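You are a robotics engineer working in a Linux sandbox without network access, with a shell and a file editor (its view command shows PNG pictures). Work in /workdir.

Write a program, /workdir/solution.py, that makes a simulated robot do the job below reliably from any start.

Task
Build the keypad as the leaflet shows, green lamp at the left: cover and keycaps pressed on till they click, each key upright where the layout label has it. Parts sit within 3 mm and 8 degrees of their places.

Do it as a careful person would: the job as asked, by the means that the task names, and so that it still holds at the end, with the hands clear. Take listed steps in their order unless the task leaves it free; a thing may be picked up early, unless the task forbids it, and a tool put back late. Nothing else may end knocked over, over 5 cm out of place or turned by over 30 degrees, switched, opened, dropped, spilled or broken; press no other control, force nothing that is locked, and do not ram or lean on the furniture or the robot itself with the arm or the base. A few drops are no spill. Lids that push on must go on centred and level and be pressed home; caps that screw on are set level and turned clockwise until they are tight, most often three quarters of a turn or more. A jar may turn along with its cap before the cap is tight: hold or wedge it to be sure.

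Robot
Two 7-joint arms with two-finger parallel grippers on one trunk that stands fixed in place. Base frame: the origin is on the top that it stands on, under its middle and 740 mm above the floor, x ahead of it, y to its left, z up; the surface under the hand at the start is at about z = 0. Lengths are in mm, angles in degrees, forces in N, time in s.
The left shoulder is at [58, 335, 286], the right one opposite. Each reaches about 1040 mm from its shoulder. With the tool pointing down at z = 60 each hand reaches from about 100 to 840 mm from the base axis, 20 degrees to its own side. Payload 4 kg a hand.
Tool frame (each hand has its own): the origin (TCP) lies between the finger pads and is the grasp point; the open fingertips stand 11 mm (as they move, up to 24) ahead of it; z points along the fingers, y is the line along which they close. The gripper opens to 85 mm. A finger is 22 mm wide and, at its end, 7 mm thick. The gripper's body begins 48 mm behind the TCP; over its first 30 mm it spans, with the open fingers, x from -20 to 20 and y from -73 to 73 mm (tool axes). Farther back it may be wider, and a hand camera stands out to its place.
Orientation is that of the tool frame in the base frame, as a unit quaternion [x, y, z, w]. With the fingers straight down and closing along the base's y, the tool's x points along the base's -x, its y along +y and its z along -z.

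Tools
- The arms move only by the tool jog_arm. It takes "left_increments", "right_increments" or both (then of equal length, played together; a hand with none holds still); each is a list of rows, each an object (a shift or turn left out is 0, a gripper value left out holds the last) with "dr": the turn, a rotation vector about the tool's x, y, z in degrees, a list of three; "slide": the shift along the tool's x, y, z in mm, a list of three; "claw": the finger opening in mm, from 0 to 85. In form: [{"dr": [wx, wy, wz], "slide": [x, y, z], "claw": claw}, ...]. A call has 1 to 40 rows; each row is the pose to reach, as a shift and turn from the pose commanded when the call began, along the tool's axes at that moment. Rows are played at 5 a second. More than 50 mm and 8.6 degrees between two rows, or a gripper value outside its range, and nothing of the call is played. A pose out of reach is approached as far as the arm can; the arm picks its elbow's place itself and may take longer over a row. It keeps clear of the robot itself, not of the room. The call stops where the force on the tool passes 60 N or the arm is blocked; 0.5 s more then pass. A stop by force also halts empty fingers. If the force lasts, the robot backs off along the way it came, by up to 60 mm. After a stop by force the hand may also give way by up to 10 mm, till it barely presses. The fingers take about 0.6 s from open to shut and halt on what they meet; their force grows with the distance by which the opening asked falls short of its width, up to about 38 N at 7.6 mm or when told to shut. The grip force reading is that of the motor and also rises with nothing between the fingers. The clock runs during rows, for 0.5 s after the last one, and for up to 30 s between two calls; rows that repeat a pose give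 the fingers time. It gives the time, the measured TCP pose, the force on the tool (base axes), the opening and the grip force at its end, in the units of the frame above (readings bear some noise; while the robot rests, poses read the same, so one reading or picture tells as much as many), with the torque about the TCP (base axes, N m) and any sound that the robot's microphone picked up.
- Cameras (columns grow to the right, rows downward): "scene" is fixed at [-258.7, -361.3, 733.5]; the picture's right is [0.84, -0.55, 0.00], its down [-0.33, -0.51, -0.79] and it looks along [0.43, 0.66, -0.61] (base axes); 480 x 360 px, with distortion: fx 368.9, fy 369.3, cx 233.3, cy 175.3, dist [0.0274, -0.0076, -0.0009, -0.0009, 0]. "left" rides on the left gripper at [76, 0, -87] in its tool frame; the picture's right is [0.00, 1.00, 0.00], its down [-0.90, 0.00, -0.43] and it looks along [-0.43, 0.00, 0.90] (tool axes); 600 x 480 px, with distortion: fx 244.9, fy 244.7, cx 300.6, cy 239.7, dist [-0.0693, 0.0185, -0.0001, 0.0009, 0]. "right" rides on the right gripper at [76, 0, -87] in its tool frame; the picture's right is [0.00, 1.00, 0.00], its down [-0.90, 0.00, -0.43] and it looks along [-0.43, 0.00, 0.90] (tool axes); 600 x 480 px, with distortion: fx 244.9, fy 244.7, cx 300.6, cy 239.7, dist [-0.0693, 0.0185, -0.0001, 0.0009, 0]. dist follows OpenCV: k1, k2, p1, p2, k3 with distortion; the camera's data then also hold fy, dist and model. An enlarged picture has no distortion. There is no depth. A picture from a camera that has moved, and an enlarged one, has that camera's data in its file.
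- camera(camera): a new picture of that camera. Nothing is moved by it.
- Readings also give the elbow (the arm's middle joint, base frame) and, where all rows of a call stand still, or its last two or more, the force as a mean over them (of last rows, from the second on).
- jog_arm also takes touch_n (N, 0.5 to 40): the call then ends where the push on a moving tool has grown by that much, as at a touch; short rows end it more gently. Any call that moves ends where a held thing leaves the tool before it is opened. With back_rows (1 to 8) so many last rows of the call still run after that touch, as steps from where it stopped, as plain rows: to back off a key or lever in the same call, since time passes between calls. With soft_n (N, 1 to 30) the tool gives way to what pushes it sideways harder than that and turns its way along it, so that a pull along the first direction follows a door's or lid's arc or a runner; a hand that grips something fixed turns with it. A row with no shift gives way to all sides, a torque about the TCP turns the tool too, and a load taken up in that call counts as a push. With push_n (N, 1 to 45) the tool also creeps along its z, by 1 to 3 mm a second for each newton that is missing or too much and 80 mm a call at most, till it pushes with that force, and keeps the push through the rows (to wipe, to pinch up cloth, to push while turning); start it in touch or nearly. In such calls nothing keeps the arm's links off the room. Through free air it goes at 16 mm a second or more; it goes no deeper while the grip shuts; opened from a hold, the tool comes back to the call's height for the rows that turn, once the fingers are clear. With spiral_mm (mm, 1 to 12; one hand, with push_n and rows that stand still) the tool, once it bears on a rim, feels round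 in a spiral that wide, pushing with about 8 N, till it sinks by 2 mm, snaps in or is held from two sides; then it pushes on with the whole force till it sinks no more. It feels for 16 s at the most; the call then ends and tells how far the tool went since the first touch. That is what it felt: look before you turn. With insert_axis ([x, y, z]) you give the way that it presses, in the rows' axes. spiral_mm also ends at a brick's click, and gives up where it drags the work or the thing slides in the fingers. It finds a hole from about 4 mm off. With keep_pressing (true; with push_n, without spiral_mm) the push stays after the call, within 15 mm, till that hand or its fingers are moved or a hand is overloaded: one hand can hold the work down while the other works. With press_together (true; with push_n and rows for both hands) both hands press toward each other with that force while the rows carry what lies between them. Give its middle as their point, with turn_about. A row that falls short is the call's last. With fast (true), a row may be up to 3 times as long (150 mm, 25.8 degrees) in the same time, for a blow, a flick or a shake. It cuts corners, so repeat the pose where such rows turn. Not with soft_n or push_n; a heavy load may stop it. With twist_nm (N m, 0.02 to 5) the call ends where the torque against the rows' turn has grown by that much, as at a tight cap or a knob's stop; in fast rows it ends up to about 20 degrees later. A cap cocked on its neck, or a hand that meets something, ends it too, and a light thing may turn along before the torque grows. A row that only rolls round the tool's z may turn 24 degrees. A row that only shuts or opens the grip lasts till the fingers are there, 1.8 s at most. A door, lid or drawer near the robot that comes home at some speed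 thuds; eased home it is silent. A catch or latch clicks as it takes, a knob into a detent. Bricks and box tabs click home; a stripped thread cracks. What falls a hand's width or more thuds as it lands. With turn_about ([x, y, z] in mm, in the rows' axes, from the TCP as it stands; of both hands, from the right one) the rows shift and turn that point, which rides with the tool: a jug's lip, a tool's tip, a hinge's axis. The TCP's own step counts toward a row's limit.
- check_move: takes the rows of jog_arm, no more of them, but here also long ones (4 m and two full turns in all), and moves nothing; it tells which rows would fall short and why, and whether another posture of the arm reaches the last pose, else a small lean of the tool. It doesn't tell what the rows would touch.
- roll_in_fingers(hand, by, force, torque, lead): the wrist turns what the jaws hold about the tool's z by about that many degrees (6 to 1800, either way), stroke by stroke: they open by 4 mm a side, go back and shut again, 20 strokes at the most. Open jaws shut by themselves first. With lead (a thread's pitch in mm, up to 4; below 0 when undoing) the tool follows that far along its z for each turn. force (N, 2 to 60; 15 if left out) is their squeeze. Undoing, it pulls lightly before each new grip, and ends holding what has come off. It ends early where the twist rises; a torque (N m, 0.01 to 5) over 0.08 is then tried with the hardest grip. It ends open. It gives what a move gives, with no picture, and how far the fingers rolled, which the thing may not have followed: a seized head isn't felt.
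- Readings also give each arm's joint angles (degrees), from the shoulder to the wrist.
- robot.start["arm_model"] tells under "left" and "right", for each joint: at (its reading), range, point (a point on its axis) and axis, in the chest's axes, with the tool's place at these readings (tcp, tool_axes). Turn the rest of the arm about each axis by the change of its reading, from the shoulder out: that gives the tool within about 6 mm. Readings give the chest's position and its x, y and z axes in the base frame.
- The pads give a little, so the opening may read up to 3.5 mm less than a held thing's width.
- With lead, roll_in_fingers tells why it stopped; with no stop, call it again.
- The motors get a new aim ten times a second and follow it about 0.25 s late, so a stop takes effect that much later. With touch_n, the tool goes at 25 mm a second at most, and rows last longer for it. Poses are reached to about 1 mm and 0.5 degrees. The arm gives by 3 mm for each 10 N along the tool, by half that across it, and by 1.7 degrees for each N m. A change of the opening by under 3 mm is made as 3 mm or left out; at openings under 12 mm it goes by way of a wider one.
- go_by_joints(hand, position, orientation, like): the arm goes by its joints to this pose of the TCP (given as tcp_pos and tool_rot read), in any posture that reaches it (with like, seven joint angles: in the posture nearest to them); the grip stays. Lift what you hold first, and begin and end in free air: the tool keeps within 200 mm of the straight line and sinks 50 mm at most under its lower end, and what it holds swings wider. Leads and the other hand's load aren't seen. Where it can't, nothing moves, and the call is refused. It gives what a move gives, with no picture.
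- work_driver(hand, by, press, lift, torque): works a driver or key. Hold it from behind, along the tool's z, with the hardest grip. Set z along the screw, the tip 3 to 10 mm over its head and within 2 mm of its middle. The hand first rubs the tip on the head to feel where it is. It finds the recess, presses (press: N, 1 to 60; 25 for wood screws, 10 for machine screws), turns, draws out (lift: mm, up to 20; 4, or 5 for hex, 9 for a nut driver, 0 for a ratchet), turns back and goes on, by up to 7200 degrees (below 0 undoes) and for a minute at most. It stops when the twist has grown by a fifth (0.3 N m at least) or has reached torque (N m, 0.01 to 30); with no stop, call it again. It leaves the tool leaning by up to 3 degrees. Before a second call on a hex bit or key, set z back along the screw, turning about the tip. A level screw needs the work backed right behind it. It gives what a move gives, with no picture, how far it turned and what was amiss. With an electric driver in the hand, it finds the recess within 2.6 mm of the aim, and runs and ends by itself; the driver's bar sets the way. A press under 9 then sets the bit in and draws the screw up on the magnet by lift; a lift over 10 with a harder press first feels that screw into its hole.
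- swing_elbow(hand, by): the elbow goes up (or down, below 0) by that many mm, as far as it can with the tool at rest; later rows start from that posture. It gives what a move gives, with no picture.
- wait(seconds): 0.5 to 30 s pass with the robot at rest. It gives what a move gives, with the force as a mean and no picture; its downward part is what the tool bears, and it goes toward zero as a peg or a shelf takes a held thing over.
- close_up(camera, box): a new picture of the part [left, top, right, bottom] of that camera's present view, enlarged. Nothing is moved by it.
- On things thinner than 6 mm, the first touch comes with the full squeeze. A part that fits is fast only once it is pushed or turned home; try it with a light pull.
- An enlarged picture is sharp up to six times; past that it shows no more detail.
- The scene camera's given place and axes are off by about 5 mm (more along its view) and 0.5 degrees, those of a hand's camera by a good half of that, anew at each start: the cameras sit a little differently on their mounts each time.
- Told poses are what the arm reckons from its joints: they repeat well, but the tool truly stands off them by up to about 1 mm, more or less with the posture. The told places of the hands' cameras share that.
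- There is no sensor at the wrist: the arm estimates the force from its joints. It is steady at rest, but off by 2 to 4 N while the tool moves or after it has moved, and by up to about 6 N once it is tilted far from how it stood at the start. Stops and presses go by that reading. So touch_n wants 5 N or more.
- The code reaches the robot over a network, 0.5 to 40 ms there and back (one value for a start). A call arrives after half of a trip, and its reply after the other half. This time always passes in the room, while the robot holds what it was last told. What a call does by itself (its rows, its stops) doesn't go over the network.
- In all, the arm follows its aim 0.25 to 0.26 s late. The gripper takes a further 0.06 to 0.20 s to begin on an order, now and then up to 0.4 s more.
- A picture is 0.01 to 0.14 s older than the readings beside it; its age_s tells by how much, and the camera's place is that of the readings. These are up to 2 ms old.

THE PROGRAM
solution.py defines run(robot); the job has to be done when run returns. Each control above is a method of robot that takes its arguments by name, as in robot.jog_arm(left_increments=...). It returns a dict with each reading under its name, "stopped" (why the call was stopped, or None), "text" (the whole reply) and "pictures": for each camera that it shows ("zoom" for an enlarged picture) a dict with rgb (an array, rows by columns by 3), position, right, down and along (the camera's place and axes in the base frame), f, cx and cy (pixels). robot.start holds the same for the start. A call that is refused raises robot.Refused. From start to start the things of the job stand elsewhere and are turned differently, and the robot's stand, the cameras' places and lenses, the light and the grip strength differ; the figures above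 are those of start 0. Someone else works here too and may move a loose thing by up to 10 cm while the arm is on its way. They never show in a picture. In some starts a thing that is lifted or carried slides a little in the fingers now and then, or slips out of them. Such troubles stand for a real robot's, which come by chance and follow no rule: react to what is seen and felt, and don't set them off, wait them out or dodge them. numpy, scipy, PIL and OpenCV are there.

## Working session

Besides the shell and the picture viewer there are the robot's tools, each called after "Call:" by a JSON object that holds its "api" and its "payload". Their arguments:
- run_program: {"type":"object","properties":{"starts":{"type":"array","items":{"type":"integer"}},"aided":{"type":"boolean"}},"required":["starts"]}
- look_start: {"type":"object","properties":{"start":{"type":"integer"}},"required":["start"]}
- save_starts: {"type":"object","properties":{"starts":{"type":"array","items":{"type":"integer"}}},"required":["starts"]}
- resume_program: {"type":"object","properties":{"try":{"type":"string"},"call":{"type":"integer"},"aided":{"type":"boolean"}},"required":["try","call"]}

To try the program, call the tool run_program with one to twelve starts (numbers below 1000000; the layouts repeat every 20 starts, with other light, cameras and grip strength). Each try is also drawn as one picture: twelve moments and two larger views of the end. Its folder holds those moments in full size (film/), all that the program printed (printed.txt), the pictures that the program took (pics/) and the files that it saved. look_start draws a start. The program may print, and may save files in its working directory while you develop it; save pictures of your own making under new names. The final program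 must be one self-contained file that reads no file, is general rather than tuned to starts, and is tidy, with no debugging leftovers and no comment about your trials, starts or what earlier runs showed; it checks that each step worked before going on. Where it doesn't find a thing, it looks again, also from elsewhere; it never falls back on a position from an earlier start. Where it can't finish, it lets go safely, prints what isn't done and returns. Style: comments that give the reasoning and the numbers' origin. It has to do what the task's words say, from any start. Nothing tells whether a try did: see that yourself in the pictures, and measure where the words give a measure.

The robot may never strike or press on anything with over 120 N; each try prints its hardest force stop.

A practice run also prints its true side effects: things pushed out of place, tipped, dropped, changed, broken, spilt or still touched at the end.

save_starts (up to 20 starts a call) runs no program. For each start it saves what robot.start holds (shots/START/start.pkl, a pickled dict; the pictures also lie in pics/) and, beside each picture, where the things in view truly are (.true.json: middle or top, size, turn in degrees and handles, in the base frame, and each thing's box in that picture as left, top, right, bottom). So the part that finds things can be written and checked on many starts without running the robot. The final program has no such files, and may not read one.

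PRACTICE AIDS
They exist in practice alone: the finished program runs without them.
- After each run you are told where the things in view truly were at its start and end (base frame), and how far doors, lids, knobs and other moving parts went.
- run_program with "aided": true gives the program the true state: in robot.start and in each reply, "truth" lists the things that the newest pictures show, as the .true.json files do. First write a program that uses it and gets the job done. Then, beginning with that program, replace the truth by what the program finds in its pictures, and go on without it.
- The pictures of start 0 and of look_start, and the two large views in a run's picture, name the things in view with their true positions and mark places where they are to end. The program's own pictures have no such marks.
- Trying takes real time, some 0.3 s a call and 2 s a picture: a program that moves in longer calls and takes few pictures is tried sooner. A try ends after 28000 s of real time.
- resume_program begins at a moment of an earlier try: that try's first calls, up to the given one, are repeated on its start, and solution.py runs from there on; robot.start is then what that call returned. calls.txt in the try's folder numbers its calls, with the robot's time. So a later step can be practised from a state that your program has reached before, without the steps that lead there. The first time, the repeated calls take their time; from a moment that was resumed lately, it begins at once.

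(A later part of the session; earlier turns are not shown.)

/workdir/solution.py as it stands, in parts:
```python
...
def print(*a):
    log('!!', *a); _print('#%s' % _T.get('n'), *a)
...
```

Call:
{"api": "run_program", "payload": {"starts": [147,154], "aided": false}}

```text
start 147: the program ran to its end; ended at 796 s after 514 calls; force stops 0; side effects: none; picture: runs/080_start147/film.png
truly, at the start (base frame, mm): keypad back plate middle [56.0, 166.0, 7.0], turned -164.0 degrees; keypad circuit sheet middle [382.0, 230.0, 28.0], turned -91.0 degrees; rubber dome sheet middle [300.0, 234.0, 31.0], turned -89.0 degrees; keypad cover middle [391.0, -66.0, 8.0], turned -90.0 degrees; keycap middle [221.0, -420.0, 12.0], turned -90.0 degrees; keycap middle [174.0, -422.0, 12.0], turned -84.0 degrees; keycap middle [272.0, -418.0, 12.0], turned -87.0 degrees; keycap middle [171.0, -318.0, 12.0], turned -92.0 degrees; keycap middle [321.0, -420.0, 12.0], turned -87.0 degrees; keycap middle [270.0, -320.0, 12.0], turned -84.0 degrees; keycap middle [270.0, -370.0, 12.0], turned -86.0 degrees; keycap middle [172.0, -368.0, 12.0], turned -90.0 degrees; keycap middle [220.0, -268.0, 12.0], turned -85.0 degrees; keycap middle [319.0, -267.0, 12.0], turned -86.0 degrees; keycap middle [223.0, -369.0, 12.0], turned -93.0 degrees; keycap middle [172.0, -270.0, 12.0], turned -89.0 degrees
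truly, at the end (base frame, mm): keypad back plate middle [275.0, -68.0, 19.0], turned -90.0 degrees; keypad circuit sheet middle [275.0, -62.0, 20.0], turned -90.0 degrees; rubber dome sheet middle [276.0, -61.0, 24.0], turned -90.0 degrees; keypad cover middle [275.0, -62.0, 28.0], turned -90.0 degrees; keycap middle [289.0, 32.0, 38.0], turned -90.0 degrees; keycap middle [289.0, 5.0, 38.0], turned -92.0 degrees; keycap middle [289.0, -22.0, 38.0], turned -90.0 degrees; keycap middle [289.0, -49.0, 38.0], turned -91.0 degrees; keycap middle [289.0, -76.0, 38.0], turned -90.0 degrees; keycap middle [289.0, -103.0, 38.0], turned -89.0 degrees; keycap middle [288.0, -130.0, 38.0], turned -90.0 degrees; keycap middle [288.0, -157.0, 38.0], turned -90.0 degrees; keycap middle [262.0, 33.0, 38.0], turned -87.0 degrees; keycap middle [262.0, 6.0, 38.0], turned -93.0 degrees; keycap middle [262.0, -21.0, 38.0], turned -89.0 degrees; keycap middle [262.0, -48.0, 38.0], turned -92.0 degrees
#511 The keypad is built.
calls 514 real s 935

start 154: the program ran to its end; ended at 701 s after 459 calls; force stops 0; side effects: none; picture: runs/080_start154/film.png
truly, at the start (base frame, mm): keypad back plate middle [116.0, 573.0, 7.0], turned -133.0 degrees; keypad circuit sheet middle [382.0, 530.0, 28.0], turned -91.0 degrees; rubber dome sheet middle [300.0, 534.0, 31.0], turned -89.0 degrees; keypad cover middle [386.0, 321.0, 8.0], turned -109.0 degrees; keycap middle [152.0, -121.0, 12.0], turned -93.0 degrees; keycap middle [105.0, -120.0, 12.0], turned -88.0 degrees; keycap middle [203.0, -122.0, 12.0], turned -90.0 degrees; keycap middle [108.0, -17.0, 12.0], turned -96.0 degrees; keycap middle [252.0, -126.0, 12.0], turned -90.0 degrees; keycap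 middle [206.0, -24.0, 12.0], turned -87.0 degrees; keycap middle [204.0, -74.0, 12.0], turned -89.0 degrees; keycap middle [106.0, -66.0, 12.0], turned -93.0 degrees; keycap middle [159.0, 31.0, 12.0], turned -88.0 degrees; keycap middle [258.0, 26.0, 12.0], turned -90.0 degrees; keycap middle [157.0, -70.0, 12.0], turned -96.0 degrees; keycap middle [111.0, 32.0, 12.0], turned -92.0 degrees
truly, at the end (base frame, mm): keypad back plate middle [275.0, 232.0, 19.0], turned -90.0 degrees; keypad cover middle [275.0, 238.0, 28.0], turned -90.0 degrees; keycap middle [289.0, 332.0, 38.0], turned -89.0 degrees; keycap middle [289.0, 305.0, 38.0], turned -90.0 degrees; keycap middle [289.0, 278.0, 38.0], turned -90.0 degrees; keycap middle [289.0, 251.0, 38.0], turned -90.0 degrees; keycap middle [289.0, 224.0, 38.0], turned -92.0 degrees; keycap middle [288.0, 197.0, 38.0], turned -90.0 degrees; keycap middle [288.0, 170.0, 38.0], turned -91.0 degrees; keycap middle [288.0, 143.0, 38.0], turned -90.0 degrees; keycap middle [262.0, 332.0, 38.0], turned -91.0 degrees; keycap middle [262.0, 305.0, 38.0], turned -91.0 degrees; keycap middle [262.0, 278.0, 38.0], turned -90.0 degrees; keycap middle [262.0, 251.0, 38.0], turned -91.0 degrees; keycap middle [262.0, 224.0, 38.0], turned -90.0 degrees; keycap middle [261.0, 197.0, 38.0], turned -94.0 degrees
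#63 laying the circuit sheet: stopped in row 5 (left hand): the held thing left the tool; the commanded pose is now the measured one; trying again
#224 key 5 of the far row: the keycap is not seen where it was; trying again
#456 The keypad is built.
calls 459 real s 825
```

```bash
cd /workdir && dev/build.sh final && wc -l solution.py && awk 'length>100' solution.py | wc -l && grep -nE '_LOG|pickle|truth|open\(' solution.py; python3 -c "import ast;ast.parse(open('solution.py').read());print('ok')"; cat dev/build.sh; md5sum solution.py
```

```text
1668 solution.py
1668 solution.py
0
ok
#!/bin/bash
# build.sh [final | extra files]
cd /workdir
if [ "$1" = final ]; then cat src/*.py > solution.py; else cat src/*.py dev/suffix.py "$@" > solution.py; fi
python3 -m py_compile solution.py && wc -l solution.py; rm -rf __pycache__
6ee382109f8fa1286550837d3cfe3e92  solution.py
```

```bash
cd /workdir && sed -n 1,420p solution.py
```

```text
"""Builds the keypad in its jig, in the leaflet's order.

Back plate into the nest, circuit sheet and dome sheet onto its pins, cover
pressed on with its lamp at the left, then the far and the near row of keycaps.

All places come from the hand cameras. A camera is first calibrated on the jig,
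and which key goes where is read off the jig's layout label. Each part is
measured three times: before it is gripped (it may have been moved), in the
fingers just above its place (it may have slid), and after it has been let go.

Lengths are in mm, angles in degrees, forces in N. A thing's frame lies in the
middle of its underside, with x to the right and y away from the robot when it
is the right way round. Sizes and colours were measured in pictures of the kit.
"""
import contextlib
import itertools
from dataclasses import dataclass
from functools import partial

import cv2
import numpy as np
from scipy.ndimage import (gaussian_filter1d, grey_closing, grey_opening, maximum_filter,
                           median_filter)
from scipy.optimize import differential_evolution, least_squares, linear_sum_assignment
from scipy.spatial.transform import Rotation


class Setback(Exception):
    """A step did not work out; it may be tried again after a new look."""


class Stuck(Exception):
    """The job cannot go on."""


# ------------------------------------------------------------------ geometry

def frame(x=0.0, y=0.0, z=0.0, yaw=0.0, pitch=0.0, roll=0.0):
    """The 4 x 4 pose with this shift and these turns about z, y and x."""
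    pose = np.eye(4)
    pose[:3, :3] = Rotation.from_euler("ZYX", [yaw, pitch, roll], degrees=True).as_matrix()
    pose[:3, 3] = x, y, z
    return pose


def numbers(pose):
    """The six arguments of frame() that give this pose."""
    return np.r_[pose[:3, 3], Rotation.from_matrix(pose[:3, :3]).as_euler("ZYX", degrees=True)]


def between(first, second):
    """The second pose as seen from the first."""
    return np.linalg.solve(first, second)


def moved(pose, points):
    return np.asarray(points, float) @ pose[:3, :3].T + pose[:3, 3]


def wrap(angle):
    return (angle + 180.0) % 360.0 - 180.0


def unit(vectors):
    return vectors / (np.linalg.norm(vectors, axis=-1, keepdims=True) + 1e-9)


def grid(xs, ys, z=0.0):
    """Points with a row for each y and a column for each x."""
    x, y = np.meshgrid(xs, ys)
    return np.stack([x, y, np.full(x.shape, z)], axis=-1)


def rectangle(left, right, near, far, z, along=40, across=14):
    """An outline: a row for each point, with its place and the outline's direction.

    It runs anticlockwise, so the face that it bounds lies to its left. The
    corners are left out, as they are rounded.
    """
    corners = np.array([[left, near, z], [right, near, z], [right, far, z], [left, far, z]], float)
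    sides = []
    for start, end, count in zip(corners, np.roll(corners, -1, 0), (along, across) * 2):
        way = unit(end - start)
        sides.append(np.c_[np.linspace(start + 2 * way, end - 2 * way, count),
                           np.tile(way, (count, 1))])
    return np.vstack(sides)


def hole(x, y, z, radius):
    """The outline of a hole: clockwise, as the face lies outside it."""
    turn = np.linspace(0, 2 * np.pi, 12, endpoint=False)
    cos, sin = np.cos(turn), np.sin(turn)
    return np.c_[x + radius * cos, y + radius * sin, z + 0 * turn, sin, -cos, 0 * turn]


# ------------------------------------------------------------------- the kit

@dataclass(frozen=True, eq=False)
class Part:
    name: str
    half: tuple        # half the length and the width of its top face
    top: float         # height of that face over its underside
    colour: tuple      # of that face, where the label's paper shows as PAPER
    # What tells its direction: x, y and a weight, which is above 0 where this end
    # has the face's colour (a tab) and below 0 where it has not (a hole, the lamp).
    marks: tuple = ()
    store: float = 0.0   # height of its underside where it is laid out
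    seat: float = 0.0    # the same in the keypad

    @property
    def outline(self):
        x, y = self.half
        return rectangle(-x, x, -y, y, self.top)

    def box(self, margin=0.0):
        x, y = np.add(self.half, margin)
        return np.array(list(itertools.product((-x, x), (-y, y), (0.0, self.top))))


PAPER = (178, 178, 172)
TRAY_BLUE = (58, 92, 150)
HOLES = ((-107.7, 11.0, -1), (107.7, 11.0, -1))     # in both sheets, over the plate's pins
HOLE_RADIUS = 3.35
TAB = ((124, 0, 3), (124, -19, -1.5), (124, 19, -1.5))      # at the plate's right end

# The jig's marks lie on the blank head of its label, which is on the near side.
JIG = Part("jig", (144.0, 75.85), 12.0, (173, 152, 110), tuple((x, -16, -1) for x in (20, 55, 90)))
PLATE = Part("back plate", (117.5, 27.8), 7.3, (118, 122, 126), TAB, seat=12.0)
CIRCUIT = Part("circuit sheet", (114.3, 24.6), 0.8, (172, 181, 173), HOLES, store=28.0, seat=20.0)
DOMES = Part("dome sheet", (114.3, 24.6), 1.5, (69, 139, 144), HOLES, store=28.0, seat=20.8)
COVER = Part("cover", (117.7, 27.8), 10.0, (54, 55, 55), ((-111, 0, -1),), seat=20.0)
KEY = Part("keycap", (7.93, 7.93), 15.0, PAPER, store=4.0, seat=30.0)
SHEETS = (CIRCUIT, DOMES)

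NEST = frame(y=31.45)                       # the nest's middle on the jig's board
LABEL = rectangle(-114.0, 114.0, -72.55, -10.55, JIG.top)

# The keys' places in the leaflet's order: (row, column), the far row first.
SLOTS = list(itertools.product(range(2), range(8)))
KEY_PITCH = 27.0
# The middles of their cells in the label, on the jig.
CELLS = np.array([((column - 3.5) * KEY_PITCH, (-34.2, -58.9)[row], JIG.top)
                  for row, column in SLOTS])


def stem_of(slot):
    """Where a key belongs, seen from the keypad's middle at table height."""
    row, column = SLOTS[slot]
    return frame((column - 3.5) * KEY_PITCH, (0.5 - row) * KEY_PITCH, KEY.seat)


def tip_ahead(opening):
    """How far the fingertips stand ahead of the TCP: they swing forward as they close."""
    return float(np.interp(opening, [0, 18, 30, 49, 56, 70, 85],
                           [24.2, 24.3, 23.5, 21.3, 19.8, 16.3, 10.8]))


# -------------------------------------------------------------------- seeing

def camera_pose(picture):
    """The camera's pose as the robot tells it (x right, y down, z along the view)."""
    pose = np.eye(4)
    axes = np.c_[picture["right"], picture["down"], picture["along"]]
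    pose[:3, :3] = Rotation.from_matrix(axes).as_matrix()
    pose[:3, 3] = picture["position"]
    return pose


class Lens:
    """Maps points in a camera's frame to pixels."""

    def __init__(self, picture):
        self.focal = np.array([picture["f"], picture.get("fy", picture["f"])])
        # The given centre counts from the picture's corner, OpenCV from its first pixel.
        self.centre = np.array([picture["cx"], picture["cy"]]) - 0.5
        self.dist = picture.get("dist", np.zeros(5))
        self.size = np.array(picture["rgb"].shape[1::-1])

    def pixels(self, points):
        depth = np.maximum(points[..., 2], 1.0)
        x, y = points[..., 0] / depth, points[..., 1] / depth
        k1, k2, p1, p2, k3 = self.dist
        r2 = np.minimum(x * x + y * y, 4.0)     # far outside the picture the series fails
        gain = 1 + r2 * (k1 + r2 * (k2 + r2 * k3))
        return self.centre + self.focal * np.stack(
            [x * gain + 2 * p1 * x * y + p2 * (r2 + 2 * x * x),
             y * gain + 2 * p2 * x * y + p1 * (r2 + 2 * y * y)], axis=-1)


class View:
    """A hand camera's picture, with its pose and what blocks its sight."""

    def __init__(self, picture, mount_error, gain, tool, opening):
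        self.rgb = picture["rgb"].astype(np.float32) * np.float32(gain)
        self.lens = Lens(picture)
        self.told = camera_pose(picture)
        self.pose = self.told @ mount_error
        self.tool = tool
        # Boxes round the palm and, on each side, the finger and its linkage.
        inner, tip = opening / 2, tip_ahead(opening)
        self.blinds = [(tool, (-24, -50, -100), (22, 50, -57))]
        for side in (1, -1):
            self.blinds += [
                (tool, (-12, side * (inner - 0.5), tip - 42), (12, side * (inner + 13), tip + 1)),
                (tool, (-21, side * (inner + 1), -100), (21, side * 80, tip - 36))]

    def pixels(self, points):
        return self.lens.pixels(moved(np.linalg.inv(self.pose), points))

    def shows(self, points, border=1.0):
        uv = self.pixels(points)
        shown = ((uv >= border) & (uv <= self.lens.size - 1 - border)).all(axis=-1)
        for pose, corner, opposite in self.blinds:
            inverse = np.linalg.inv(pose)
            eye = moved(inverse, self.pose[:3, 3])
            ray = moved(inverse, points) - eye + 1e-9
            first, second = (corner - eye) / ray, (opposite - eye) / ray
            enters = np.minimum(first, second).max(axis=-1)
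            leaves = np.maximum(first, second).min(axis=-1)
            shown &= (enters > np.minimum(leaves, 1.0)) | (leaves < 0)
        return shown

    def sample(self, uv):
        uv = np.atleast_2d(uv).astype(np.float32)
        table = uv.reshape(len(uv), -1, 2)
        colours = cv2.remap(self.rgb, table, None, cv2.INTER_LINEAR,
                            borderMode=cv2.BORDER_REPLICATE)
        return colours.reshape(uv.shape[:-1] + (3,))

    def colours(self, points):
        return self.sample(self.pixels(points))


def likeness(rgb, colour):
    """1 for this colour, falling to 0 for others.

    Shadows and gloss change the brightness by a third or so but hardly the
    ratios between the channels, so these count three times as much.
    """
    ratio = np.log((rgb + 4.0) / (np.asarray(colour) + 4.0))
    red, blue = ratio[..., 0] - ratio[..., 1], ratio[..., 2] - ratio[..., 1]
    return np.exp(-0.5 * ((red ** 2 + blue ** 2) / 0.13 ** 2 + (ratio.mean(axis=-1) / 0.4) ** 2))


def contrast(difference):
    """The size of a difference in colour. Hue counts most: plate and wood are equally bright."""
    grey = difference.mean(axis=-1, keepdims=True)
    return np.linalg.norm(grey + 2.5 * (difference - grey), axis=-1)


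def summit(before, peak, after):
    """Where the parabola through three values at -1, 0 and 1 is highest."""
    return np.clip(0.5 * (before - after) / np.minimum(before - 2 * peak + after, -1e-6), -1, 1)


def find_edges(view, pose, outline, depth, rim, reach):
    """Looks for the real edge up to `reach` mm to either side of each point of an outline.

    Gives the points that are in sight, and for each the edge's pixel, the
    outward direction there, the pixels per mm, and whether there is an edge.
    """
    outline = outline[view.shows(moved(pose, outline[:, :3]), border=5)]
    if len(outline) < 8:
        return outline[:0], np.zeros((0, 2)), np.zeros((0, 2)), np.zeros(0), np.zeros(0, bool)
    points = moved(pose, outline[:, :3])
    uv = view.pixels(points)
    along = unit(view.pixels(moved(pose, outline[:, :3] + outline[:, 3:])) - uv)
    out = np.c_[-along[:, 1], along[:, 0]]
    scale = view.lens.focal[0] / ((points - view.pose[:3, 3]) @ view.pose[:3, 2])
    span = np.clip(reach * scale, 1.5, 40.0)[:, None]
    foot = view.pixels(moved(pose, outline[:, :3] - (0, 0, depth)))
    flank = np.maximum(((foot - uv) * out).sum(axis=1), rim * scale)[:, None, None]

    # Colours across the outline in steps of half a pixel, averaged a little along it.
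    steps = np.arange(-2 * np.ceil(span.max()) - 8, 2 * np.ceil(span.max()) + 9) / 2
    line = uv[:, None] + steps[:, None] * out[:, None]
    profile = np.mean([view.sample(line + k * along[:, None]) for k in (-1.5, 0, 1.5)], axis=0)
    slope = contrast(gaussian_filter1d(profile, 1.5, axis=1, order=1))

    # An edge counts if it has the face's colour 2.5 px inside and another one outside.
    # The hand's shadow darkens stretches of the face by up to a half.
    within = view.sample(uv - (span + 3) * out) + 1
    face = np.median(within, axis=0)
    light = median_filter(within.sum(axis=1), 11, mode="nearest") / face.sum()
    face = face * np.clip(light, 0.5, 1.3)[:, None, None]
    size = np.linalg.norm(face, axis=2) + 30
    inside, outside = np.roll(profile, 5, axis=1), np.roll(profile, -5, axis=1)
    like_face = np.exp(-(contrast(inside - face) / (0.27 * size)) ** 2)
    # The foot of the part's flank (`depth` high) is an edge too, and so is a `rim`
    # of what lies under it; but these have a change of shade just further in.
    shade = np.linalg.norm(view.sample(line - (flank + 2.5) * out[:, None])
                           - view.sample(line - 2.5 * out[:, None]), axis=2)
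    like_face *= np.exp(-(shade / (0.12 * size)) ** 2)
    usable = ((slope >= np.roll(slope, 1, axis=1)) & (slope > np.roll(slope, -1, axis=1))
              & (np.abs(steps) <= span) & (like_face > 0.2)
              & (np.linalg.norm(inside - outside, axis=2) > 0.07 * size))
    merit = usable * np.sqrt(slope) * like_face * np.exp(-0.5 * (steps / span) ** 2)
    rows, best = np.arange(len(uv)), np.clip(merit.argmax(axis=1), 1, len(steps) - 2)
    vertex = summit(*(slope[rows, best + k] for k in (-1, 0, 1)))
    edges = uv + (steps[best] + vertex / 2)[:, None] * out
    return outline, edges, out, scale, usable[rows, best]


def fit(views, outlines, placing, spread, reach):
    """Finds the numbers x for which placing(x, view) lays the outlines on the pictures' edges.

    `outlines` holds each outline with its depth and rim for find_edges().
    `spread` tells how far from 0 each number is expected, `reach` how far off
    the edges may be at first. The reach shrinks from round to round, and points
    that miss by much count less and less. Gives x, the points in sight, and
    which of them lie on an edge in the end.
    """
    spread = np.asarray(spread, float)
    x = np.zeros(len(spread))
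    reaches = [r for r in reach * 0.6 ** np.arange(8) if r > 1.0] + [0.9, 0.7]
    for reach in reaches:
        found = [(view, *find_edges(view, placing(x, view), *outline, reach))
                 for view in views for outline in outlines]

        def misses(x):
            return np.concatenate([
                ((view.pixels(moved(placing(x, view), points[:, :3])) - edges) * out).sum(axis=1)
                / scale for view, points, edges, out, scale, _ in found])

        is_edge = np.concatenate([entry[-1] for entry in found])
        miss = misses(x)
        slopes = np.stack([(misses(x + 1e-3 * step) - miss) / 1e-3
                           for step in np.diag(spread)], axis=1)
        for softness in (reach / 2, reach / 3, reach / 4):
            # Neighbouring points err alike, so each is trusted to 1 mm only, not to 0.1.
            weight = is_edge / (1 + (miss / softness) ** 2)
            step = np.linalg.solve(slopes.T * weight @ slopes + np.eye(len(x)),
                                   -(slopes.T * weight) @ miss - x / np.maximum(spread, 1e-9))
            x, miss = x + step * spread, miss + slopes @ step
    scales = np.concatenate([entry[4] for entry in found])
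    on_edge = is_edge & (np.abs(miss) < np.maximum(0.5, 0.8 / scales))
    return x, np.vstack([entry[1] for entry in found]), on_edge


def face_colour(view, part, pose):
    """The colour that a part shows just inside its outline."""
    points = moved(pose, part.outline[:, :3] * (0.96, 0.88, 1))
    shown = view.shows(points)
    return np.median(view.colours(points)[shown], axis=0) if shown.any() else np.zeros(3)


def measure(view, part, guess, spread, reach, width=1.0):
    """A part's pose near a guess, or None if the picture does not bear it out.

    `spread` is the guess's error in frame()'s six numbers. A `width` under 1
    is for a sheet that is squeezed to about that share of its width.
    """
    def placing(x, _):
        return guess @ frame(*x[:6]) @ np.diag([1, width + x[6], 1, 1])

    outline, rim = part.outline, 0.0
    if part in SHEETS:      # the plate stands out from them by 3.2 mm
        outline = np.vstack([outline] + [hole(x, y, part.top, HOLE_RADIUS) for x, y, _ in HOLES])
        rim = 3.2 * width
    x, points, on_edge = fit([view], [(outline, part.top, rim)], placing,
                             [*spread, 0.1 * (width < 1)], reach)
    # Both sides and an end have to be there. What is seen flatter than 1 in 3 is too
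    # crowded to tell.
    sight = unit(view.pose[:3, 3] - moved(placing(x, view), points[:, :3]))
    telling = (sight[:, 2] > 0.33) & (abs(points[:, :2]) > np.subtract(part.half, 0.01)).any(axis=1)
    sides = [on_edge[telling & (points[:, 3 + axis] * sign > 0.99)].sum()
             for axis in (0, 1) for sign in (1, -1)]
    if min(sides[:2]) < 8 or max(sides[2:]) < 4 or on_edge[telling].mean() < 0.5:
        return None
    return guess @ frame(*x[:6])


def mark_contrast(view, part, pose):
    """Up to 1 if the part's marks are where this pose has them, below 0 if at the other end."""
    patch = grid((-1.5, 0, 1.5), (-1.5, 0, 1.5), part.top).reshape(-1, 3)
    marks = np.vstack([patch + (x, y, 0) for x, y, _ in part.marks])
    weights = np.repeat([weight for _, _, weight in part.marks], len(patch))
    points = np.array([moved(pose, marks), moved(pose @ frame(yaw=180), marks)])
    here, there = likeness(view.colours(points), face_colour(view, part, pose))
    shown = view.shows(points).all(axis=0)
    return (weights * (here - there))[shown].mean() if shown.any() else 0.0


def strokes(view, points):
    """How much fine print there is at each point of a grid with steps of 0.7 mm.

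    Lines under 3.5 mm wide count, dark or bright; the edges of things and shadows don't.
    """
    grey = cv2.GaussianBlur(np.log(view.colours(points).mean(axis=-1) + 20), (0, 0), 0.6)
    return grey_closing(grey, 5) - grey_opening(grey, 5)


def is_printed(view, part, pose):
    """From close by, a plain face's grain gives up to 0.025, the circuit's tracks 0.1 or more."""
    points = moved(pose, grid(np.arange(-95, 95, 0.7), np.arange(-19, 19, 0.7), part.top))
    return np.percentile(strokes(view, points), 90) > 0.05


def refine(view, part, pose):
    """A part's pose near a rough guess, or None if nothing of its size and colour is there."""
    roll = 10 if part in SHEETS else 2      # a sheet that hangs on both pins leans by up to 14
    for _ in range(2):      # from far off, the first fit may stop at a neighbouring edge
        pose = measure(view, part, pose, (10, 10, 6, 5, 2, roll), 8)
        if pose is None or likeness(face_colour(view, part, pose), part.colour) < 0.15:
            return None
    return pose


def confirm(view, part, pose):
    """The same for a guess that may be the wrong way round."""
    pose = refine(view, part, pose)
    way_round = 0 if pose is None else mark_contrast(view, part, pose)
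    if abs(way_round) < 0.25:
        return None
    return pose if way_round > 0 else pose @ frame(yaw=180)


def search(view, part, level, middle, radius, check=confirm):
    """Poses in which the picture shows a part lying at about this height, the likeliest first.
```

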